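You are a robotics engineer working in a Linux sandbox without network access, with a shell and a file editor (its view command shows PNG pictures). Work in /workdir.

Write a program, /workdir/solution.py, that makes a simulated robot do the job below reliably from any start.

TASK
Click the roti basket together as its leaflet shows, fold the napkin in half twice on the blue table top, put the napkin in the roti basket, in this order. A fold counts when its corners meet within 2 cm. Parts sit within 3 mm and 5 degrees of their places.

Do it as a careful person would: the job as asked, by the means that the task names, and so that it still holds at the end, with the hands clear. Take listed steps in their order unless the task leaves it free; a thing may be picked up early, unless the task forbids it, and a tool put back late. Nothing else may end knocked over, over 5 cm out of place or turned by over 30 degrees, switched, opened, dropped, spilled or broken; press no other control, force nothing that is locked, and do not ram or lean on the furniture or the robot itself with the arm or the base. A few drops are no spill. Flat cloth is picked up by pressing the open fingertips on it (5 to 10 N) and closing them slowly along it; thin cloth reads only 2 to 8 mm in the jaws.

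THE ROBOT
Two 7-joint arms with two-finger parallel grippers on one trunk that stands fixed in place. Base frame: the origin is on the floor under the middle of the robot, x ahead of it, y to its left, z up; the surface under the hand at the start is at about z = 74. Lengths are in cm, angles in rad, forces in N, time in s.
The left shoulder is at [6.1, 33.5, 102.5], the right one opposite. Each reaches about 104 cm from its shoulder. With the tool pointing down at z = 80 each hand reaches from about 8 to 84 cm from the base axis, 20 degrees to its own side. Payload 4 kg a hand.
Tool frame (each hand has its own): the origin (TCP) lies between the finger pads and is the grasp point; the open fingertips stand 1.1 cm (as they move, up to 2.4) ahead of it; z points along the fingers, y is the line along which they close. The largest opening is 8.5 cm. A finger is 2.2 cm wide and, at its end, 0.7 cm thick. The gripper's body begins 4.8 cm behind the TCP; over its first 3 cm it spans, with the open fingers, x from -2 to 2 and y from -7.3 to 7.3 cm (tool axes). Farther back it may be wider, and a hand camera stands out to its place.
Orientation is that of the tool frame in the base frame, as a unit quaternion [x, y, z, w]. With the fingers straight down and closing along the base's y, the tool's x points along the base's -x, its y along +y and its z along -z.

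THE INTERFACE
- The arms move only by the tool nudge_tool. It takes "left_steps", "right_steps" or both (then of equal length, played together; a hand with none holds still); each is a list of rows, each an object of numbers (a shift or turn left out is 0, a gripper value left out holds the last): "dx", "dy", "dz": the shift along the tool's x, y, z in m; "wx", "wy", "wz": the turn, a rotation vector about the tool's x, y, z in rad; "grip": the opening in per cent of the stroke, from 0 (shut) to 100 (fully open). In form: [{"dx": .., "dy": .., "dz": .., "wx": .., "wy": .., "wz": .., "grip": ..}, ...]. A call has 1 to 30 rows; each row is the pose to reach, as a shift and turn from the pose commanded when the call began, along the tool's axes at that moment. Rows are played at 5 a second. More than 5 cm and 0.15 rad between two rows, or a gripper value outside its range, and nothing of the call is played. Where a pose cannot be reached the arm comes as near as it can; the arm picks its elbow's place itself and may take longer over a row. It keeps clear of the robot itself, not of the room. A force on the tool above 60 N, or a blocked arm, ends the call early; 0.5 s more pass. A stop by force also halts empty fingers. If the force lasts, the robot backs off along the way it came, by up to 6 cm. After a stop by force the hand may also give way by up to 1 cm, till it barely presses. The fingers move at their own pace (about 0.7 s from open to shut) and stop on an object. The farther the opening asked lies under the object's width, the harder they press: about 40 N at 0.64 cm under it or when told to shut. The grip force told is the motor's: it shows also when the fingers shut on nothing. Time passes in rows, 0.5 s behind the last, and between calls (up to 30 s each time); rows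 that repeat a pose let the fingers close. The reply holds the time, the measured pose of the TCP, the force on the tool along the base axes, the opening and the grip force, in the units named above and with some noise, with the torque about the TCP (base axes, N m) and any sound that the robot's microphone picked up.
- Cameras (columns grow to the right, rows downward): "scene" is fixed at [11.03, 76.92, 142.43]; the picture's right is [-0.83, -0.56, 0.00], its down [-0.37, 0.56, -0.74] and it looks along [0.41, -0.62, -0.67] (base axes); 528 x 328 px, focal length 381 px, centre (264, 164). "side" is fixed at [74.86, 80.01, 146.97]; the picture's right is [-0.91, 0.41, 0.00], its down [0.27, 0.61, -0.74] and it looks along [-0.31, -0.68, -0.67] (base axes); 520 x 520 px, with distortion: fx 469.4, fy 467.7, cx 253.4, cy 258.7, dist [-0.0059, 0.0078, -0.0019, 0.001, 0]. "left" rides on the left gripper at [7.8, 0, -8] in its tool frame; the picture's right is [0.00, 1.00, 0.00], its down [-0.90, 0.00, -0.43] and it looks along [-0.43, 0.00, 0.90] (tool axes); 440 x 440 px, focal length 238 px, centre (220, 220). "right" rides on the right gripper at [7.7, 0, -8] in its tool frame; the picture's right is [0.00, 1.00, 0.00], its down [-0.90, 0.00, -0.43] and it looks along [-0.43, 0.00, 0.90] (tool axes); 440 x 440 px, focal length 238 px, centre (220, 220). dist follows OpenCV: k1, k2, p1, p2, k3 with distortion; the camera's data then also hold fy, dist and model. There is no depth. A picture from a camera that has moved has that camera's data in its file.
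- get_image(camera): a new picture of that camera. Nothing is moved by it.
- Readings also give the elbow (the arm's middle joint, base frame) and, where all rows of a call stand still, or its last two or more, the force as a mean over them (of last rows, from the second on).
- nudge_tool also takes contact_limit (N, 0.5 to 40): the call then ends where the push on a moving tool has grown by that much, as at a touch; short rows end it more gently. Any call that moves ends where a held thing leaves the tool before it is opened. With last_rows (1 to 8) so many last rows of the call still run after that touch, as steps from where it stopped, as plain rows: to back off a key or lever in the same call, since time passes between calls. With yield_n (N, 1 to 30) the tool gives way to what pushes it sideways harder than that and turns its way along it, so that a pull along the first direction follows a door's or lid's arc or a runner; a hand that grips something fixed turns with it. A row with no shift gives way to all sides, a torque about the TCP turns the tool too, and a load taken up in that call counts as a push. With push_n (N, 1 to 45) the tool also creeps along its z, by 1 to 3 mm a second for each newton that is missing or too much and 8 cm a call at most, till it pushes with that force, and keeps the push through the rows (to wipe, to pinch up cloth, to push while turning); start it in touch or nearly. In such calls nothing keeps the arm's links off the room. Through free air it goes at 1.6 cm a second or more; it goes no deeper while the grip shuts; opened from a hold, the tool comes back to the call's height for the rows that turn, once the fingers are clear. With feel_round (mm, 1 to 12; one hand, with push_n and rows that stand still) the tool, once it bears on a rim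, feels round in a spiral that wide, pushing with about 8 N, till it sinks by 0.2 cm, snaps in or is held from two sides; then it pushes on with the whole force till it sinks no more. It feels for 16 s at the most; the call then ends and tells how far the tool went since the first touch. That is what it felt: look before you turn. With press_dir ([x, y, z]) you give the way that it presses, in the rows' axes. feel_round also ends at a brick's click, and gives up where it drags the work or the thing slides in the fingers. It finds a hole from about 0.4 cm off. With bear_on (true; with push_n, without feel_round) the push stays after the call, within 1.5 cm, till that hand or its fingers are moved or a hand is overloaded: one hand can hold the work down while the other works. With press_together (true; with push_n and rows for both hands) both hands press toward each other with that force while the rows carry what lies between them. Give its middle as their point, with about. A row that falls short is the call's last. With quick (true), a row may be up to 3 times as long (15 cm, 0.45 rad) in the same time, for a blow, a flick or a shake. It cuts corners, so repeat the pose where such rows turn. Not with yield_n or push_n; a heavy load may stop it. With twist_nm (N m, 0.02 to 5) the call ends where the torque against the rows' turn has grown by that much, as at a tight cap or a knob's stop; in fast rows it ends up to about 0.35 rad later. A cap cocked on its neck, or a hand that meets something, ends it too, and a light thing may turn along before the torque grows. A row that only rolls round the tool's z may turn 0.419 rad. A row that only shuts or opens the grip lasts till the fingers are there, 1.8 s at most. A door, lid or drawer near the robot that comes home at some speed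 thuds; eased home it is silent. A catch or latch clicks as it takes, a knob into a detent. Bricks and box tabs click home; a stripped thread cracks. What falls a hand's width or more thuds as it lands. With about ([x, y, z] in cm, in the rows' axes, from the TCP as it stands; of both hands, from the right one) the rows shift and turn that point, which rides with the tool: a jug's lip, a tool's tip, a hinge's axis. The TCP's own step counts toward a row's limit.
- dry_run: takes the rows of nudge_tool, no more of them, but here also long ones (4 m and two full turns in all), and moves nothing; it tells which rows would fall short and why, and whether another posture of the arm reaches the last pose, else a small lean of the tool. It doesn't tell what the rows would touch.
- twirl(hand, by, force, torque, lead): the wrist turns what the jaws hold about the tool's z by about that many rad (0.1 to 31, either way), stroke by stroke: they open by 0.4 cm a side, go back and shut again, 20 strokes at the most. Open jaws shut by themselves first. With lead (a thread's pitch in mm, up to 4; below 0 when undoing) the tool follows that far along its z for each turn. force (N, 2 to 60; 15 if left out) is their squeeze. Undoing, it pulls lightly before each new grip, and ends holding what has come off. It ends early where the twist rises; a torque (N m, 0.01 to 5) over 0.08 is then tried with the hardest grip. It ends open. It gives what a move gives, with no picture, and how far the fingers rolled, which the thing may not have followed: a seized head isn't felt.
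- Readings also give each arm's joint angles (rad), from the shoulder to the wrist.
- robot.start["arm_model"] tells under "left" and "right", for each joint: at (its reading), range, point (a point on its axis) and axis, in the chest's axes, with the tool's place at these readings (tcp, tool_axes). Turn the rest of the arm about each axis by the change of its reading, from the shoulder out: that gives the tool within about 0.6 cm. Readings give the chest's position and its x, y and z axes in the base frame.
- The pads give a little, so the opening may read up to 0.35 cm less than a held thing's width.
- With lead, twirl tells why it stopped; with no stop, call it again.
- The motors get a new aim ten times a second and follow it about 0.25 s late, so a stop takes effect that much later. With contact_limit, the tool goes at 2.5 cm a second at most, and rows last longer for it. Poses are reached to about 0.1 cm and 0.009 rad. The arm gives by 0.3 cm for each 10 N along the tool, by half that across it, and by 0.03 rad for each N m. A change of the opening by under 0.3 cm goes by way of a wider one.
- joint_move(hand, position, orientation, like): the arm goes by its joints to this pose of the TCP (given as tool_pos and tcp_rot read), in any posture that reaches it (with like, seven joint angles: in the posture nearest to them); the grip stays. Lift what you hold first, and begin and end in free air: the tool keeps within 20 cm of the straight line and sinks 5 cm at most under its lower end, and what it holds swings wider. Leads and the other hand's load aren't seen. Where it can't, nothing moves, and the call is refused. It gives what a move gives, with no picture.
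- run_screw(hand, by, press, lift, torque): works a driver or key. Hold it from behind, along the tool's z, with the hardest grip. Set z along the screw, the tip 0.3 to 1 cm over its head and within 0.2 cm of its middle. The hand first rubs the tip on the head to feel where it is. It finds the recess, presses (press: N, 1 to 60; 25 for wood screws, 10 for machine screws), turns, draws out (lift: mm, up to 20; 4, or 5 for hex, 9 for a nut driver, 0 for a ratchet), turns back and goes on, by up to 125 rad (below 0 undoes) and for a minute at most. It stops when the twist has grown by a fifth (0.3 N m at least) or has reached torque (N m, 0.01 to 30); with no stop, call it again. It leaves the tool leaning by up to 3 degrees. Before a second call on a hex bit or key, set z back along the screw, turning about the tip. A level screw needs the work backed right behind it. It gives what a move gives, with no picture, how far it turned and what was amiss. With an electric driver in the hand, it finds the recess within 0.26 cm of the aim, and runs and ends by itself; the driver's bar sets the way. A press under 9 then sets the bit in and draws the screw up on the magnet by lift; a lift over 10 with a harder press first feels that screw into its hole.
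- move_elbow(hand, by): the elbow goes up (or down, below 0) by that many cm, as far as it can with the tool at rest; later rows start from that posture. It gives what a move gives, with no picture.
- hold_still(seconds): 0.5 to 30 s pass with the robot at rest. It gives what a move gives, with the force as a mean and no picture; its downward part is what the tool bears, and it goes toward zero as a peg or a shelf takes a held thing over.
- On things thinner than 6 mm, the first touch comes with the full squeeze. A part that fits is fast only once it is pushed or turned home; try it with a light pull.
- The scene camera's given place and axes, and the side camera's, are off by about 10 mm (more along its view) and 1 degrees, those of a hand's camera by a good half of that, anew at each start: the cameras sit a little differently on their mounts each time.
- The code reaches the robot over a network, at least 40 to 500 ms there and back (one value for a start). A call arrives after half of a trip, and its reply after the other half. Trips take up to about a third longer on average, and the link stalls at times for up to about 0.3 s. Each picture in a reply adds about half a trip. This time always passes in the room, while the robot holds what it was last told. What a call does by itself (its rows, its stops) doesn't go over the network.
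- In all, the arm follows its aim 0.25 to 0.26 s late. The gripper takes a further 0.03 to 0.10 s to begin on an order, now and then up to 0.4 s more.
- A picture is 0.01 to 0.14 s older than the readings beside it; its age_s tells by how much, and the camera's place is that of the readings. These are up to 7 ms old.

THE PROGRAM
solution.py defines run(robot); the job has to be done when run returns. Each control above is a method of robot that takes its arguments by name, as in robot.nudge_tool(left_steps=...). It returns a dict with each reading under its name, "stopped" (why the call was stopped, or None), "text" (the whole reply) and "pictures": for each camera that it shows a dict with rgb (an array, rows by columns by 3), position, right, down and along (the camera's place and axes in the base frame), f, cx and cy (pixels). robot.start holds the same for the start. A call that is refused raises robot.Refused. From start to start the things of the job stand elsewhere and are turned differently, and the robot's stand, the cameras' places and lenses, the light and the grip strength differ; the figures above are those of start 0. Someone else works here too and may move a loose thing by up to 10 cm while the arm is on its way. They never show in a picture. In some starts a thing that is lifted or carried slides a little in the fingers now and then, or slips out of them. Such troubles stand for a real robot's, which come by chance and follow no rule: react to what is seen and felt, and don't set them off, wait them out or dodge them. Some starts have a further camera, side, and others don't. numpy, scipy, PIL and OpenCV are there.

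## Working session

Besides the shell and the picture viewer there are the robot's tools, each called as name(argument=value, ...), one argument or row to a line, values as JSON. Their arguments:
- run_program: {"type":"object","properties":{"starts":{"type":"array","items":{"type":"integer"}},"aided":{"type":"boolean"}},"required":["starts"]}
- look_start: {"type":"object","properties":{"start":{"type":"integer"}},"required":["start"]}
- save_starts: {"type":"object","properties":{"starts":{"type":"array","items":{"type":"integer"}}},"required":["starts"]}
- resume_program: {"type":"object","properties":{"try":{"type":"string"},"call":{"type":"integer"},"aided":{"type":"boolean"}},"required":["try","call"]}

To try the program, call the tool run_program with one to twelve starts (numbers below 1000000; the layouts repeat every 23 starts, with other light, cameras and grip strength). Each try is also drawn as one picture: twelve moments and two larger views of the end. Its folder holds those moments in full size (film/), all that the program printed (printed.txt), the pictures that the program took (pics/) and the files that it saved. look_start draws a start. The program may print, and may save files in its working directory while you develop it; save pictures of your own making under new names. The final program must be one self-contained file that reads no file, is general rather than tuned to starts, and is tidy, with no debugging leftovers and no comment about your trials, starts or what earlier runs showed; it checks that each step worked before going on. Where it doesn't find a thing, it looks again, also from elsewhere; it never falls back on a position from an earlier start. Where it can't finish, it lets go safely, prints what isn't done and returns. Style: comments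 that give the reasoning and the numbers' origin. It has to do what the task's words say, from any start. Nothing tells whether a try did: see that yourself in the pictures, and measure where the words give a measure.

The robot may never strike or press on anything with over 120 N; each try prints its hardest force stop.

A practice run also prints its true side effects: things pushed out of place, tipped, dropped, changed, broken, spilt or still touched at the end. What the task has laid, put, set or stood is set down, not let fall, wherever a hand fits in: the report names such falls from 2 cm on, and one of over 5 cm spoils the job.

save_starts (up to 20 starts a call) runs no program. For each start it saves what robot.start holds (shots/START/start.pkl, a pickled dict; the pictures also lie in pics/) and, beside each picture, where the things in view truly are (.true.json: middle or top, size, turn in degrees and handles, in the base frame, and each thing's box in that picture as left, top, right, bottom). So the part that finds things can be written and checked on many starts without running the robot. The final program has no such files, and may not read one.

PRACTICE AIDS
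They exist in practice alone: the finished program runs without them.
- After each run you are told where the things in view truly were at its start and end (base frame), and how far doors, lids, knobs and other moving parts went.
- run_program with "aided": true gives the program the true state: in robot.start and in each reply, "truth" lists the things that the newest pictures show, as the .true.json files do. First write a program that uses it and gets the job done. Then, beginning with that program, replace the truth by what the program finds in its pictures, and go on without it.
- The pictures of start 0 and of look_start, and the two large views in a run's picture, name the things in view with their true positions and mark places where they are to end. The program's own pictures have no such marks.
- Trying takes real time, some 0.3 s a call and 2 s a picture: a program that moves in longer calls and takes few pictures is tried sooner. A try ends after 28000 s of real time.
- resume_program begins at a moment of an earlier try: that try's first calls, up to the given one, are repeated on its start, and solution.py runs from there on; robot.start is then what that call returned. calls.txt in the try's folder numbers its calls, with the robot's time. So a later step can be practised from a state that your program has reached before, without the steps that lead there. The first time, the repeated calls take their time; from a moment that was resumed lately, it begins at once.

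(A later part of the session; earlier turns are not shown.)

```bash
cd /workdir && ls && cat p1_motion.py
```

```text
base.py
c1.py
c10.py
c2.py
c3.py
c4.py
c5.py
c6.py
c7.py
c8.py
c9.py
caltest.py
cbase.py
cl.py
crop.py
dev.py
last.sh
mm.py
mock.py
mont.py
old
p1_motion.py
pics
pin.py
r8.py
r9.py
runs
shots
solution.py
start0
tab.py
v
import cv2
import numpy as np
from scipy.optimize import least_squares
from scipy.spatial.transform import Rotation

HANDS = ("left", "right")
UP = np.array([0.0, 0.0, 1.0])
TABLE = 74.0            # height of the table top, from the task sheet
TIP = 2.42              # nearly shut fingertips ahead of the TCP, by touch
STROKE = 8.53           # opening at grip 100
ROW_SHIFT = 4.5         # a row may shift 5 cm and turn 0.15 rad
ROW_TURN = 0.14
REACH = 72.0            # shoulder to wrist: 73.5 stretched, less a reserve


class Trouble(Exception):
    """A step did not work."""


# ------------------------------------------------------------------ geometry

def unit(v):
    return np.asarray(v, float) / np.linalg.norm(v)


def heading(degrees):
    a = np.radians(degrees)
    return np.array([np.cos(a), np.sin(a), 0.0])


def azimuth(v):
    return np.degrees(np.arctan2(v[1], v[0]))


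def wrap(degrees, period=360.0):
    return (degrees + period / 2) % period - period / 2


def turn(axis, degrees):
    return Rotation.from_rotvec(unit(axis) * np.radians(degrees)).as_matrix()


def at_height(p, z):
    return np.array([p[0], p[1], z])


def down(side, lean=0.0, toward=None):
    """Tool axes with the fingers down and the camera on the azimuth `side`.

    The fingers then swing by `lean` degrees to the azimuth `toward`, which is
    the camera's side if left out."""
    x = heading(side)
    axes = np.column_stack([x, np.cross(-UP, x), -UP])
    way = x if toward is None else heading(toward)
    return turn(np.cross(way, UP), lean) @ axes


class Pose:
    """A place `p` and axes `R`; a @ b is b, given in a's frame."""

    def __init__(self, p, R):
        self.p, self.R = np.array(p, float), np.array(R, float)

    def __matmul__(self, other):
        return Pose(self.point(other.p), self.R @ other.R)

    def point(self, local):
        return self.p + np.asarray(local, float) @ self.R.T

    def local(self, point):
        return (np.asarray(point, float) - self.p) @ self.R

    def inverse(self):
        return Pose(-self.p @ self.R, self.R.T)

    def shifted(self, by):
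        return Pose(self.p + by, self.R)

    def backed(self, cm):
        return self.shifted(-cm * self.R[:, 2])

    @property
    def yaw(self):
        return azimuth(self.R[:, 0])


def flat(x, y, yaw, z=TABLE):
    return Pose([x, y, z], turn(UP, yaw))


def tips_at(point, axes):
    return Pose(point, axes).backed(TIP)


def between(a, b, step=ROW_SHIFT, extra_turns=0, rows=1):
    """Poses on the straight way from a to b. The tool's z swings the short
    way; the roll about it can take whole turns more or less."""
    normal = np.cross(a.R[:, 2], b.R[:, 2])
    sine = np.linalg.norm(normal)
    swing = normal / max(sine, 1e-9) * np.arctan2(sine, a.R[:, 2] @ b.R[:, 2])
    swung = Rotation.from_rotvec(swing).as_matrix() @ a.R
    roll = Rotation.from_matrix(swung.T @ b.R).as_rotvec()[2]
    roll += 2 * np.pi * extra_turns
    count = max(rows, np.linalg.norm(b.p - a.p) / step,
                np.hypot(np.linalg.norm(swing), roll) / ROW_TURN)
    count = int(np.ceil(count))
    return [Pose(a.p + (b.p - a.p) * f,
                 Rotation.from_rotvec(swing * f).as_matrix() @ a.R
                 @ Rotation.from_rotvec([0, 0, roll * f]).as_matrix())
            for f in np.arange(1, count + 1) / count]


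# ---------------------------------------------------------------------- arms

class Arms:
    """Moves the hands to poses in the base frame."""

    def __init__(self, robot):
        self.robot = robot
        self.reply = robot.start
        self.shoulder, self.roll_sign = {}, {}
        for hand in HANDS:
            model = robot.start["arm_model"][hand]
            joint = np.array(model["point"])
            self.shoulder[hand] = joint[1] + robot.start["chest position"]
            self.upper_arm = np.linalg.norm(joint[3] - joint[1])
            self.forearm = np.linalg.norm(joint[5] - joint[3])
            self.hand_length = np.linalg.norm(model["tcp"] - joint[5])
            # The right arm counts its last joint the other way round.
            self.roll_sign[hand] = np.sign(np.dot(model["axis"][6], -UP))

    def pose(self, hand):
        axes = Rotation.from_quat(self.reply[hand + "_tcp_rot"]).as_matrix()
        return Pose(self.reply[hand + "_tool_pos"], axes)

    def opening(self, hand):
        return self.reply[hand + "_opening"]

    def posture(self, hand, pose):
        """Shoulder-to-wrist distance, wrist bend and wrist roll (degrees) of
        the arm at this pose, with the elbow straight up."""
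        wrist = pose.backed(self.hand_length).p
        span = np.linalg.norm(wrist - self.shoulder[hand])
        along = (wrist - self.shoulder[hand]) / span
        a, b = self.upper_arm, self.forearm
        d = np.clip(span, a - b + 0.1, a + b - 0.1)
        foot = (a * a - b * b + d * d) / (2 * d)
        rise = unit(UP - along * along[2]) * np.sqrt(a * a - foot * foot)
        fore = unit((d - foot) * along - rise) @ pose.R
        return span, np.degrees(np.arccos(fore[2])), -azimuth(fore)

    def strain(self, hand, pose):
        """Near 0 for an easy pose, over 1 for one at the arm's limits."""
        span, bend, roll = self.posture(hand, pose)
        # The elbow folds to 24 cm, the wrist bends 117 and rolls 175 degrees;
        # past 150 the arm swings its elbow far out to spare the wrist.
        return max((span - REACH + 6) / 6, (31 - span) / 5, (bend - 102) / 12,
                   (abs(roll) - 110) / 45, 0.0)

    def unwind(self, hand, pose):
        """Goes by the joints to a pose in free air, ending elbow up."""
        span, bend, roll = self.posture(hand, pose)
        way = azimuth(pose.backed(self.hand_length).p - self.shoulder[hand])
        sign = self.roll_sign[hand]
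        like = np.radians([-sign * way, 35, 0, 75, 0, bend, sign * roll])
        self.reply = self.robot.joint_move(
            hand=hand, position=pose.p.tolist(), like=like.tolist(),
            orientation=Rotation.from_matrix(pose.R).as_quat().tolist())

    def route(self, hand, goals, step=ROW_SHIFT):
        """Poses through the goals, rolling the way that the wrist can go."""
        here = self.pose(hand)
        joint = self.reply[hand + "_joint angles"][6] * self.roll_sign[hand]
        roll = np.degrees(joint)
        roll += wrap(self.posture(hand, here)[2] - roll)
        poses = []
        for goal in goals:
            for pose in between(here, goal):
                roll += wrap(self.posture(hand, pose)[2] - roll)
            # A little overwinding is better than a whole turn on a short way.
            turns = -round(roll / 360) if abs(roll) > 190 else 0
            poses += between(here, goal, step, turns)
            here, roll = goal, roll + 360 * turns
        return poses

    def nudge(self, **arguments):
        self.reply = self.robot.nudge_tool(**arguments)
        return self.reply

    def play(self, paths, grip=None, **options):
        """Runs the hands through lists of poses of equal length. Returns
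        whether they got to the end."""
        count = len(next(iter(paths.values())))
        done = 0
        while done < count:
            # 21 rows turn less than half a turn, so no rotation vector flips.
            batch = min(21, count - done)
            starts = {hand: self.pose(hand) for hand in paths}
            lead = max(len(between(starts[h], paths[h][done])) for h in paths)
            if lead > 1:
                batch = 1
            steps = {}
            for hand, start in starts.items():
                poses = between(start, paths[hand][done], rows=lead)
                poses += paths[hand][done + 1:done + batch]
                steps[hand + "_steps"] = [self.row(start, pose, grip)
                                          for pose in poses[:21]]
            self.nudge(**steps, **options)
            if self.reply["stopped"] or "out of reach" in self.reply["text"]:
                return False
            done += batch if lead <= 21 else 0
        return True

    @staticmethod
    def row(start, pose, grip):
        step = start.inverse() @ pose
        numbers = [*step.p / 100, *Rotation.from_matrix(step.R).as_rotvec()]
        row = dict(zip(("dx", "dy", "dz", "wx", "wy", "wz"), map(float, numbers)))
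        if grip is not None:
            row["grip"] = float(min(100, 100 * grip / STROKE))
        return row

    def move(self, hand, *goals, step=ROW_SHIFT, **options):
        return self.play({hand: self.route(hand, goals, step)}, **options)

    def move_both(self, goals, step=ROW_SHIFT, **options):
        """Straight to the goals, all hands in the same time."""
        rows = max(len(between(self.pose(h), g, step)) for h, g in goals.items())
        return self.play({h: between(self.pose(h), g, step, rows=rows)
                          for h, g in goals.items()}, **options)

    def grip(self, hands, opening):
        row = {"grip": float(min(100, 100 * opening / STROKE))}
        self.nudge(**{hand + "_steps": [row] for hand in hands})
```

```bash
cd /workdir && cat dev.py cbase.py c9.py c10.py r9.py
```

```text
# ---- dev helpers
import os,sys,pickle,traceback,time
np.set_printoptions(precision=2,suppress=True,linewidth=200)
def variant():
    sys.stdout=open('log.txt','w',buffering=1)
    return int(os.getcwd().split('start')[-1])//23
def say(a,tag,*hs):
    r=a.reply
    for h in hs or HANDS:
        print(tag,h[0],r['t'],r[h+'_tool_pos'],'F',r[h+'_wrist_force'],'op',r[h+'_opening'],r[h+'_grasp_force'],'q',np.array(r[h+'_joint angles']),(r['stopped'] or '')[:60],[l[:150] for l in r['text'].split('\n') if 'reach' in l or 'heard' in l])
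def shot(a,c,name=None):
    r=a.robot.get_image(camera=c); p=r['pictures'][c]
    if r.get('truth'): a.truth=r['truth']
    if name:
        cv2.imwrite(name+'.png',p['rgb'][...,::-1])
        pickle.dump(dict(cam=c,pic=p,truth=r.get('truth'),last={k:v for k,v in a.reply.items() if k!='pictures'}),open(name+'.pkl','wb'))
    return p
def tru(a,name): return [t for t in a.truth if t['name']==name and 'centre' in t]
def nap(a,name=None,cam='side'):
    shot(a,cam,name); t=tru(a,'napkin')
    if t:
        c=np.array(t[0]['own_corners'])
        print(name,t[0]['own_corners'],t[0]['top_z'],t[0].get('lies_open'),'d',np.array([np.linalg.norm(c[i]-c[j]) for i,j in((0,3),(1,2),(0,1),(2,3),(0,2),(1,3))])); return c
def run(robot):
    k=variant()
    try: main(robot,k)
    except Exception: traceback.print_exc(file=sys.stdout)
def pinch(a,S,W,F=7,n=None,above=0.7):
    n=n or int(round(W/0.37))
    g=W/STROKE*100
    T={h:p.shifted(above*UP) for h,p in S.items()}
    if W>5:
        tip=np.interp(g,[20,35,60,100],[2.42,2.35,2.06,1.08]); T={h:p.backed(tip-2.3) for h,p in T.items()}
    ok=a.move_both(T,step=2,grip=W); a.move_both(T)
    if not ok: say(a,'short False',*S)
    a.nudge(**{h+'_steps':[{}]*7 for h in S},push_n=F)
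    rows=[{}]*2+[{'grip':min(100,x)} for x in np.linspace(g,0,n)]+[{'grip':0}]
    a.nudge(**{h+'_steps':rows for h in S},push_n=F); say(a,'pinched',*S)
def lay(a,S,d,end,prof,tag='',step=1.1,spin=0,cam='side'):
    """prof: (travel, height, tilt) knots; end: where the middle of the tips ends; spin: turn about the vertical while hanging"""
    if len(S)==2:
        h0,h1=S; u=unit(S[h1].p-S[h0].p); S={h0:S[h0].shifted(0.1*u),h1:S[h1].shifted(-0.1*u)}
    mid=np.mean([p.point([0,0,TIP]) for p in S.values()],0); to=at_height(end,mid[2])
    def at(p,s,z,t,f=1,g=1):
        Rz=turn(UP,spin*g)
        return tips_at(mid+f*(to-mid+d*(s-prof[-1][0]))+Rz@(p.point([0,0,TIP])-mid)+z*UP,turn(np.cross(UP,d),t)@Rz@p.R)
    z0=prof[0][1]
    if spin: K=[(0,z0*f,0,0,0) for f in np.linspace(0.1,1,10)]+[(0,z0,0,f,f) for f in (1-np.cos(np.linspace(0,np.pi,21)[1:]))/2]
    else: K=[(0,z0*min(1,f*1.3),0,f,0) for f in np.linspace(0,1,int(np.linalg.norm(at(S[h0],*prof[0]).p-S[h0].p)/1.5)+2)[1:]]
    ok=a.play({h:[at(p,*k) for k in K] for h,p in S.items()})
    if not ok: print('note upfail',a.reply['text'][-90:].replace('\n',' '))
    if tag: nap(a,'hang'+tag,cam)
    K=[np.array(k0)+f*(np.array(k1)-k0) for k0,k1 in zip(prof,prof[1:]) for f in np.linspace(0,1,int(max(np.hypot(k1[0]-k0[0],k1[1]-k0[1])/step,abs(k1[2]-k0[2])/6))+2)[1:]]
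    ok=a.play({h:[at(p,*k) for k in K] for h,p in S.items()})
    if not ok: print('note dnfail',a.reply['text'][-90:].replace('\n',' '))
    if tag: nap(a,'laid'+tag,cam)
def release(a,S,d,far=3,op=2.1,rise=2.5):
    E={h:a.pose(h) for h in S}
    a.play({h:[E[h]]*3 for h in S},grip=op)
    a.play({h:[E[h].shifted(d*far*f+rise*f*UP) for f in np.linspace(0.1,1,6)]+[E[h].shifted(d*far+(rise+6*f)*UP) for f in np.linspace(0.3,1,3)] for h in S})
def fold1(a,W=4.4):
    a.unwind('left',Pose([48,24,92],down(60))); a.unwind('right',Pose([48,-12,92],down(-60)))
    A,B,C,D=nap(a)
    ml,mr=(A+D)/2,(B+C)/2; u=unit(at_height(ml-mr,0)); yaw=azimuth(u)
    S={'left':tips_at(ml-3*u,down(yaw)),'right':tips_at(mr+3*u,down(yaw+180))}
    a.move_both({h:S[h].shifted(5*UP) for h in S},grip=W)
    pinch(a,S,W,n=12)
    lay(a,S,heading(180),[41,8],[(0,17,0),(21,0.6,0)]); release(a,S,heading(180))
    return nap(a,'f1')
def sweep(a,E,out,b,o=0.6,F=8,L=7):
    """E: edge points per hand (left is the far one); out: outward direction"""
    yaw=azimuth(np.cross([0,np.sign(out[1]),0]*np.abs(out[1])+[out[0]*np.sign(out[1]),0,0] if 0 else out*np.sign(out[1]),UP)); W=b+o
    S={h:tips_at(at_height(E[h],74.2)+out*(o-b)/2,down(yaw+(0 if h=='left' else 180),-L)) for h in E}
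    a.move_both({h:S[h].shifted(5*UP) for h in S},grip=W)
    T={h:S[h].shifted(0.8*UP) for h in S}; a.move_both(T,step=2); a.move_both(T)
    a.nudge(**{h+'_steps':[{}]*7 for h in S},push_n=F)
    ws=list(np.linspace(W,0,int(W/0.34)+1))+[0]*4
    a.nudge(**{h+'_steps':[{'grip':100*w/STROKE,'dy':-(out@S[h].R[:,1])*(W-w2)/200} for w,w2 in zip([W]+ws[:-1],ws)] for h in S},push_n=F)
    say(a,'pinched',*S)
    return {h:tips_at(at_height(E[h],74.0)-out*b,S[h].R) for h in S}
def path(a,S,d,K,step=1.2,**kw):
    """K: knots (travel, height, tilt), the first is where it is"""
    at=lambda p,s,z,t=0:tips_at(p.point([0,0,TIP])+d*s+z*UP,turn(np.cross(UP,d),t)@p.R)
    K=[np.r_[k,0][:3] for k in K]
    K=[k0+f*(k1-k0) for k0,k1 in zip(K,K[1:]) for f in np.linspace(0,1,int(max(np.hypot(*(k1-k0)[:2])/step,abs(k1[2]-k0[2])/6))+2)[1:]]
    if not a.play({h:[at(p,*k) for k in K] for h,p in S.items()},**kw): print('note fail',a.reply['text'][-90:].replace('\n',' '))
def crease_pinch(a,E,out,b,o,lean,F=7,pin=1):
    W=b+o; u=np.cross(out,UP)
    S={h:tips_at(at_height(E[h],74.3)+out*(o-b)/2,down(azimuth(u)+(0 if h=='left' else 180),-lean[h])) for h in E}
    a.move_both({h:S[h].shifted(7*UP) for h in S},grip=W)
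    T={h:S[h].shifted(1.2*UP) for h in S}; a.move_both(T,step=2); a.move_both(T)
    a.nudge(**{h+'_steps':[{}]*8 for h in S},push_n=F)
    ws=list(np.linspace(W,0,int(W/0.34)+1))+[0]*4
    a.nudge(**{h+'_steps':[{'grip':100*w/STROKE,'dy':-pin*(out@S[h].R[:,1])*(W-w2)/200} for w,w2 in zip([W]+ws[:-1],ws)] for h in S},push_n=F)
    say(a,'pinched',*S)
    return {h:tips_at(at_height(E[h],74.0)-out*(b*pin+(1-pin)*(b-o)/2),S[h].R) for h in S}
def start_fold(a,O):
    a.unwind('left',Pose([48,24,92],down(60))); a.unwind('right',Pose([48,-12,92],down(-60)))
    A,B,C,D=nap(a)
    ml,mr=(A+D)/2,(B+C)/2; u=unit(at_height(ml-mr,0)); yaw=azimuth(u); d=np.cross(UP,u)
    S={'left':tips_at(ml-3*u,down(yaw)),'right':tips_at(mr+3*u,down(yaw+180))}
    a.move_both({h:S[h].shifted(5*UP) for h in S},grip=4.4)
    pinch(a,S,4.4,n=12)
    lay(a,S,d,O,[(0,17,0),(21,0.6,0)]); release(a,['left'],d)
    a.move('left',Pose([42,42,92],down(80))); nap(a,'f1')
    return u,d,S['right'].R,np.linalg.norm(ml-mr)/2-3
def scoop(a,h,e,inw,th,b,o=1.0,F=6,pin=1):
    """e: point on the nose; inw: direction into the cloth"""
    W=(b+o)/np.cos(np.radians(th)); Rr=down(azimuth(inw)-90,th,azimuth(inw)); c=Rr[:,1]*np.sign(Rr[:,1]@inw)
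    tip=lambda w:np.interp(w/STROKE*100,[20,35,60,100],[2.42,2.35,2.06,1.08])
    def at(w,adv,z): return Pose(at_height(e,74+z+0.7*np.sin(np.radians(th)))+inw*(adv-o)+c*w/2,Rr).backed(tip(w))
    a.move(h,at(W,0,7),grip=W); a.move(h,at(W,0,1.2),step=2)
    a.nudge(**{h+'_steps':[{}]*8},push_n=F)
    P0=at(W,0,0); ws=list(np.linspace(W,0,int(W/0.34)+1))+[0]*4; rows=[]
    for w,w2 in zip([W]+ws[:-1],ws):
        q=P0.local(at(w2,(W-w2)*np.cos(np.radians(th))*pin,0).p-(tip(W)-tip(w2))*Rr[:,2]*0)
        rows.append({'grip':100*w/STROKE,'dy':q[1]/100,'dz':q[2]/100})
    a.nudge(**{h+'_steps':rows},push_n=F); say(a,'pinched',h)
    return a.pose(h)
def main(robot,k):
    a=Arms(robot); O=np.array([41,3,74.]); u,d,R0,r=start_fold(a,O); h='right'
    def at(t,z,dr=0,sp=0): return tips_at(O+turn(UP,t)@(-u)*(np.sqrt(r*r-max(0,z-1.6)**2)+dr)+z*UP,turn(UP,t+sp)@R0)
    def go(*K,n=5,**kw):
        K=[np.r_[x,0,0][:4] for x in K]
        a.play({h:[at(*(k0+f*(k1-k0))) for k0,k1 in zip(K,K[1:]) for f in np.linspace(0,1,2+int(max(abs(k1[0]-k0[0])/n,abs(k1[1]-k0[1])/(n/4),abs(k1[2]-k0[2])/0.5,abs(k1[3]-k0[3])/7)))[1:]]},**kw)
    E=(180,1.6)
    POST=[[(192,2),E],[(205,3),(190,2),E],[(180,7),E],[(180,10.5),(180,7),E],[(160,6),(140,9),(160,6),E],[(155,2.5),E],[(180,1.6,3),(180,1.6,0)],
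          [(180,1.6,0,35),(180,1.6,0,-35),E],[(180,6),(180,2),(180,6),(180,2),(180,6),E],[(195,7),(185,4),E],[(180,4,-4),E],[(150,11),(165,8),E]]
    for rep in range(3):
        j=(k+4*rep)%12
        go((0,0.7),(15,4),(45,6),(135,6),(165,4),E,n=6); c1=nap(a,f'a{rep}')
        if j==8: a.play({h:[at(180,z) for z in (5,1.6,5,1.6,5,1.6,5,1.6,1.6)]})
        else: go(E,*POST[j])
        c2=nap(a,f'b{rep}'); print('RES',j,k,rep,*c1.ravel(),*c2.ravel())
        if rep<2: go(E,(165,4),(135,6),(45,6),(15,4),(0,1),(-10,1),(0,0.7),n=7)
    release(a,[h],d); c1=nap(a,'f2'); a.move(h,Pose(O-d*8+12*UP,down(0)),grip=0)
    F=down(0); N=O-d*10; j=12+k%4
    def line(*K,**kw): a.move(h,*[tips_at(p,F) for p in K],step=0.8,**kw)
    if j==12: line(N-3*u+4*UP,N-3*u+1.5*UP,N+4*u+1.3*UP,N+4*u+5*UP)
    if j==13: line(N-3*u+4*UP,N-3*u+1.0*UP,N+2*u+0.9*UP,N+2*u+5*UP)
    if j==14:
        line(N+9*u+4*UP,N+9*u+1.5*UP); a.nudge(right_steps=[{}]*8,push_n=2); P=a.pose(h)
        a.play({h:[P.shifted((u+d)*1.3*f) for f in np.linspace(0.1,1,8)]},push_n=2); a.move(h,a.pose(h).shifted(5*UP))
    if j==15: line(N+1*u+5*UP,N+1*u+0.6*UP,N+1*u+5*UP)
    c2=nap(a,'f2b'); print('RES',j,k,3,*c1.ravel(),*c2.ravel())
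    K=np.array(tru(a,'napkin')[0]['corners']); nose=np.sort((K-O)@u)[:2].mean(); print('K',K.tolist(),nose)
    th=(0,12,30)[k%3]; b=(3,4.5)[k//3%2]; H=(7,9)[k//6]
    P=scoop(a,h,O-d*5.5+nose*u,u,th,b); nap(a,'pin3'); t0=P.point([0,0,TIP]); op=a.opening(h)
    Bk=flat(50.5,-26.1,-97); w=Bk.R[:,0]; T=lambda s,z,th:tips_at(Bk.point([s,0,z]),down(-7,th,83))
    a.move(h,P.shifted(3*UP-2*u),T(-18,H-1,th),T(-12,H,th),step=1.2); nap(a,'rim3')
    a.move(h,T(-4,H-0.5,th/2),T(2,5,0),T(6,2.5,0),step=1.2); nap(a,'laid3')
    a.move(h,T(6,2.5,0),T(6,2.5,0),grip=2.5); a.move(h,T(7,5,0),T(7,12,0),step=1); c3=nap(a,'f3'); shot(a,h,'f3r')
    print('RES',100+th+b/10,H,op,*c2.ravel(),*c3.ravel())
SETS=[(4.4,1.5),(4.4,2.2),(4.4,4.3),(6.5,1.5),(6.5,2.2),(6.5,3.2),(8.4,2.2),(8.4,3.2),(4.4,3.2),(5.4,2.2),(4.4,5.4),(3.6,2.2)]
def main(robot,k):
    a=Arms(robot); O=np.array([41,3,74.]); h='right'; W,ins=SETS[k]
    a.unwind('left',Pose([48,24,92],down(60))); a.unwind('right',Pose([48,-12,92],down(-60)))
    A,B,C,D=nap(a)
    ml,mr=(A+D)/2,(B+C)/2; u=unit(at_height(ml-mr,0)); yaw=azimuth(u); d=np.cross(UP,u)
    S={'left':tips_at(ml-ins*u,down(yaw)),'right':tips_at(mr+ins*u,down(yaw+180))}
    a.move_both({h:S[h].shifted(5*UP) for h in S},grip=W)
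    pinch(a,S,W); a.nudge(left_steps=[{'grip':0}]*3,right_steps=[{'grip':0}]*3); say(a,'firm')
    lay(a,S,d,O,[(0,17,0),(21,0.6,0)]); release(a,['left'],d)
    a.move('left',Pose([44,34,90],down(90,-35)),Pose([44,31,82],down(90,-35)),grip=8.5); c1=nap(a,'f1','left')
    R0=S[h].R; r=np.linalg.norm(ml-mr)/2-ins; dx=0
    def at(t,z): return tips_at(O-d*dx+turn(UP,t)@(-u)*(np.sqrt(r*r-max(0,z-1.6)**2))+z*UP,turn(UP,t)@R0)
    def go(*K,n=6): a.play({h:[at(*(np.array(k0)+f*(np.array(k1)-k0))) for k0,k1 in zip(K,K[1:]) for f in np.linspace(0,1,2+int(max(abs(k1[0]-k0[0])/n,abs(k1[1]-k0[1])/(n/4))))[1:]]})
    E=(180,1.6); CONE=[(0,0.7),(15,4),(45,6),(135,6),(165,4),E]
    go(*CONE); c2=nap(a,'a0','left'); print('RES',0,W,ins,a.opening(h),*c1.ravel(),*c2.ravel())
    go(E,(180,0.7)); c3=nap(a,'a1','left'); print('RES',1,W,ins,a.opening(h),*c2.ravel(),*c3.ravel())
    go((180,0.7),(165,4),(135,6),(45,6),(15,4),(0,1),(-8,1),(0,0.7),n=7); release(a,[h],d); c1=nap(a,'f1b')
    K=np.array(tru(a,'napkin')[0]['corners']); nose=np.sort((K-O)@d)[2:].mean(); print('K',K.tolist(),nose)
    th=(0,12)[k%2]; b=(2.5,3.5,4.5)[k//2%3]; r=15.1-2.2; 
    a.move(h,Pose(O-r*u+10*UP,down(yaw+180)))
    P=scoop(a,h,O+nose*d-r*u,-d,th,b); dx=b-nose-0.3; R0=down(yaw+180)
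    go(*CONE); c2=nap(a,'b0','left'); print('RES',2,th,b,a.opening(h),*c1.ravel(),*c2.ravel())
    release(a,[h],d); nap(a,'f2')
import glob,sys,numpy as np
f=lambda x:'('+' '.join('%4.1f'%v for v in x)+')'
R=[np.array(l.split()[1:],float) for d in glob.glob(f'runs/{sys.argv[1]}_*') for l in open(d+'/log.txt') if l.startswith('RES')]
R.sort(key=lambda r:tuple(r[:3]))
e=lambda c:max(np.linalg.norm(a-b) for a in c for b in c)
for r in R:
    c1=r[-24:-12].reshape(4,3); c2=r[-12:].reshape(4,3)
    print(*['%g'%x for x in r[:-24]],'|',*['DA%s BA%s CB%s %.1f |'%(f((c[3]-c[0])[:2]),f((c[1]-c[0])[:2]),f((c[2]-c[1])[:2]),e(c)) for c in (c1,c2)])
```

```bash
cd /workdir && python r9.py 026 | head -30; grep -h "^f1 " runs/025_*/log.txt | cut -c1-220; head -3 runs/025_start5/log.txt | cut -c1-250
```

```text
0 3.6 2.2 0.15 | DA(-0.2 -0.4) BA( 1.4 -30.2) CB( 0.4 -0.4) 30.7 | DA(-0.4 -0.3) BA(-0.2 -0.4) CB(-1.2  1.6) 2.0 |
0 4.4 1.5 0.21 | DA( 0.0 -0.5) BA( 1.3 -30.3) CB( 0.3 -0.4) 30.7 | DA(-0.4 -0.4) BA( 0.0 -0.6) CB(-1.0  1.5) 1.8 |
0 4.4 2.2 0.23 | DA( 0.2 -0.9) BA( 1.2 -30.3) CB( 0.1 -0.9) 31.2 | DA( 0.0 -0.9) BA(-0.4 -0.8) CB(-1.3  2.7) 3.3 |
0 4.4 3.2 0.19 | DA( 0.1 -0.8) BA( 2.8 -30.1) CB( 0.6 -0.8) 31.1 | DA(-0.3 -0.7) BA( 1.4 -2.0) CB(-0.9  1.8) 2.5 |
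0 4.4 4.3 0.2 | DA(-0.6 -0.2) BA( 1.2 -30.3) CB( 0.5  0.0) 30.3 | DA(-1.0 -0.1) BA( 0.2 -0.9) CB(-0.9  1.1) 1.5 |
0 4.4 5.4 0.22 | DA( 2.8 -2.2) BA( 2.1 -30.3) CB(-0.4 -2.1) 32.4 | DA( 2.9 -2.1) BA( 1.5 -2.3) CB(-2.5  3.5) 5.1 |
0 5.4 2.2 0.24 | DA( 3.5 -3.1) BA( 3.2 -30.1) CB(-1.7 -3.2) 33.3 | DA( 3.4 -2.8) BA( 2.2 -1.7) CB(-3.2  4.3) 7.0 |
0 6.5 1.5 0.22 | DA( 0.1 -0.6) BA( 1.5 -30.2) CB( 0.4 -0.6) 30.9 | DA(-0.1 -0.4) BA( 0.2 -0.6) CB(-0.6  1.2) 1.4 |
0 6.5 2.2 0.22 | DA( 1.8 -1.3) BA( 3.4 -30.1) CB( 0.4 -1.4) 31.7 | DA( 1.8 -1.3) BA( 2.5 -2.2) CB(-1.4  3.1) 3.4 |
0 6.5 3.2 0.24 | DA( 5.2 -1.9) BA( 7.0 -29.5) CB( 0.5 -2.2) 32.6 | DA( 4.1 -1.2) BA( 5.8 -3.8) CB(-0.7  3.2) 6.9 |
0 8.4 2.2 0.24 | DA( 3.6 -3.2) BA( 2.2 -30.0) CB(-0.4 -3.4) 33.4 | DA( 3.6 -3.1) BA( 3.1 -4.5) CB(-5.0  6.8) 8.4 |
0 8.4 3.2 0.28 | DA( 1.5 -1.0) BA(-0.6 -30.0) CB( 2.4 -1.3) 31.4 | DA( 1.5 -1.0) BA( 0.5 -1.5) CB(-0.5  2.7) 2.9 |
1 3.6 2.2 0.15 | DA(-0.4 -0.3) BA(-0.2 -0.4) CB(-1.2  1.6) 2.0 | DA(-0.2 -0.4) BA( 0.6 -0.8) CB(-2.3  2.1) 3.1 |
1 4.4 1.5 0.21 | DA(-0.4 -0.4) BA( 0.0 -0.6) CB(-1.0  1.5) 1.8 | DA(-0.4 -0.5) BA( 0.2 -0.6) CB(-1.1  1.5) 1.9 |
1 4.4 2.2 0.23 | DA( 0.0 -0.9) BA(-0.4 -0.8) CB(-1.3  2.7) 3.3 | DA( 0.0 -0.9) BA(-0.8 -0.4) CB(-0.9  2.4) 3.4 |
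1 4.4 3.2 0.19 | DA(-0.3 -0.7) BA( 1.4 -2.0) CB(-0.9  1.8) 2.5 | DA(-0.2 -0.8) BA( 1.5 -2.1) CB(-0.9  1.7) 2.6 |
1 4.4 4.3 0.2 | DA(-1.0 -0.1) BA( 0.2 -0.9) CB(-0.9  1.1) 1.5 | DA(-1.0 -0.2) BA( 0.2 -0.9) CB(-0.8  1.1) 1.4 |
1 4.4 5.4 0.22 | DA( 2.9 -2.1) BA( 1.5 -2.3) CB(-2.5  3.5) 5.1 | DA( 2.9 -2.1) BA( 1.5 -2.3) CB(-2.4  3.6) 5.1 |
1 5.4 2.2 0.24 | DA( 3.4 -2.8) BA( 2.2 -1.7) CB(-3.2  4.3) 7.0 | DA( 3.4 -2.8) BA( 2.2 -1.6) CB(-3.3  4.2) 7.0 |
1 6.5 1.5 0.22 | DA(-0.1 -0.4) BA( 0.2 -0.6) CB(-0.6  1.2) 1.4 | DA( 0.0 -0.4) BA( 0.4 -0.6) CB(-0.6  1.2) 1.4 |
1 6.5 2.2 0.22 | DA( 1.8 -1.3) BA( 2.5 -2.2) CB(-1.4  3.1) 3.4 | DA( 1.9 -1.3) BA( 2.6 -2.1) CB(-1.4  3.1) 3.4 |
1 6.5 3.2 0.24 | DA( 4.1 -1.2) BA( 5.8 -3.8) CB(-0.7  3.2) 6.9 | DA( 4.2 -1.2) BA( 6.1 -3.8) CB(-0.8  3.1) 7.2 |
1 8.4 2.2 0.24 | DA( 3.6 -3.1) BA( 3.1 -4.5) CB(-5.0  6.8) 8.4 | DA( 3.6 -3.1) BA( 3.2 -4.6) CB(-5.2  6.8) 8.6 |
1 8.4 3.2 0.28 | DA( 1.5 -1.0) BA( 0.5 -1.5) CB(-0.5  2.7) 2.9 | DA( 1.5 -1.0) BA( 0.5 -1.5) CB(-0.5  2.7) 2.9 |
2 0 2.5 0.21 | DA( 3.5 -3.4) BA( 1.3 -30.0) CB(-0.5 -3.1) 33.1 | DA( 3.4 -3.2) BA( 1.0 -2.6) CB(-3.6  5.2) 8.3 |
2 0 2.5 0.2 | DA(-0.4 -0.4) BA( 0.5 -29.3) CB( 0.3 -0.8) 30.1 | DA(-0.7 -0.3) BA( 0.6 -0.2) CB(-1.3  1.6) 2.1 |
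2 0 3.5 0.26 | DA(-0.3 -0.8) BA( 1.8 -29.6) CB( 0.3 -0.8) 30.5 | DA(-0.2 -0.9) BA( 3.6 -1.7) CB(-3.0  3.1) 4.3 |
2 0 3.5 0.24 | DA(-0.9 -0.1) BA(-0.6 -29.8) CB( 0.8 -0.2) 30.0 | DA(-0.9 -0.2) BA(-0.4  2.1) CB(-2.3  2.1) 5.0 |
2 0 4.5 0.26 | DA( 2.0 -1.6) BA( 2.8 -29.4) CB( 0.5 -1.7) 31.3 | DA( 2.4 -0.6) BA( 4.5  2.0) CB(-2.8  3.3) 5.9 |
2 0 4.5 0.28 | DA( 2.8 -2.4) BA( 0.4 -30.0) CB(-0.5 -2.5) 32.5 | DA( 3.1 -1.5) BA( 1.9 -0.3) CB(-3.5  4.4) 7.3 |
f1 [[53.6, 19.0, 74.1], [55.0, -11.2, 74.1], [55.3, -11.5, 74.3], [53.2, 18.6, 74.2]] 76.2 0.52 d [ 0.57  0.47 30.23 30.17 30.55 29.85]
f1 [[53.5, 19.1, 74.1], [55.1, -11.1, 74.1], [55.4, -11.5, 74.2], [53.1, 18.7, 74.2]] 76.2 0.52 d [ 0.57  0.51 30.24 30.29 30.66 29.87]
f1 [[53.5, 19.0, 74.1], [54.7, -11.3, 74.1], [55.3, -11.5, 74.3], [53.1, 18.6, 74.2]] 76.4 0.52 d [ 0.57  0.66 30.32 30.18 30.55 29.94]
f1 [[53.7, 19.0, 74.1], [54.9, -11.3, 74.1], [55.2, -11.5, 74.3], [53.2, 18.6, 74.2]] 76.2 0.52 d [ 0.65  0.41 30.32 30.17 30.54 29.95]
f1 [[53.6, 19.1, 74.1], [55.0, -11.1, 74.1], [55.3, -11.6, 74.2], [53.3, 18.6, 74.2]] 76.3 0.52 d [ 0.59  0.59 30.23 30.27 30.75 29.75]
f1 [[53.7, 19.1, 74.1], [55.0, -11.1, 74.1], [55.3, -11.5, 74.3], [53.2, 18.7, 74.2]] 76.1 0.52 d [ 0.65  0.54 30.23 30.27 30.64 29.85]
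f1 [[53.7, 19.0, 74.1], [55.0, -11.2, 74.1], [55.3, -11.5, 74.3], [53.1, 18.7, 74.2]] 76.2 0.52 d [ 0.68  0.47 30.23 30.28 30.54 29.96]
f1 [[53.8, 19.1, 74.1], [55.0, -11.2, 74.1], [55.3, -11.5, 74.2], [53.3, 18.6, 74.2]] 76.2 0.52 d [ 0.71  0.44 30.32 30.17 30.64 29.85]
f1 [[53.6, 19.1, 74.1], [55.1, -11.1, 74.1], [55.4, -11.5, 74.3], [53.2, 18.6, 74.2]] 76.3 0.52 d [ 0.65  0.54 30.24 30.18 30.65 29.76]
f1 [[53.6, 19.0, 74.1], [55.0, -11.3, 74.1], [55.2, -11.6, 74.3], [53.2, 18.6, 74.2]] 76.2 0.52 d [ 0.57  0.41 30.33 30.27 30.64 29.95]
f1 [[53.6, 19.0, 74.1], [55.1, -11.2, 74.1], [55.4, -11.6, 74.3], [53.3, 18.6, 74.2]] 76.3 0.52 d [ 0.51  0.54 30.24 30.27 30.65 29.85]
f1 [[53.6, 19.0, 74.1], [54.9, -11.3, 74.1], [55.3, -11.5, 74.3], [53.2, 18.7, 74.2]] 76.3 0.52 d [ 0.51  0.49 30.33 30.27 30.55 30.05]
None [[36.2, 22.2, 74.1], [37.6, -8.0, 74.1], [68.0, -7.3, 74.2], [66.6, 23.0, 74.1]] 74.2 1.0 d [30.41 30.41 30.23 30.33 43.38 42.45]
pinched l 46.0 [51.76, 19.6, 76.53] F [-0.8, -0.2, 6.3] op 0.19 14.5 q [ 0.26  0.76 -0.03  1.75  0.04  0.63 -1.94]  []
pinched r 46.0 [52.75, -4.53, 76.52] F [-0.6, -1.1, 7.3] op 0.23 31.7 q [ 0.49  0.88 -0.09  1.47  0.09  0.79 -2.14]  []
```

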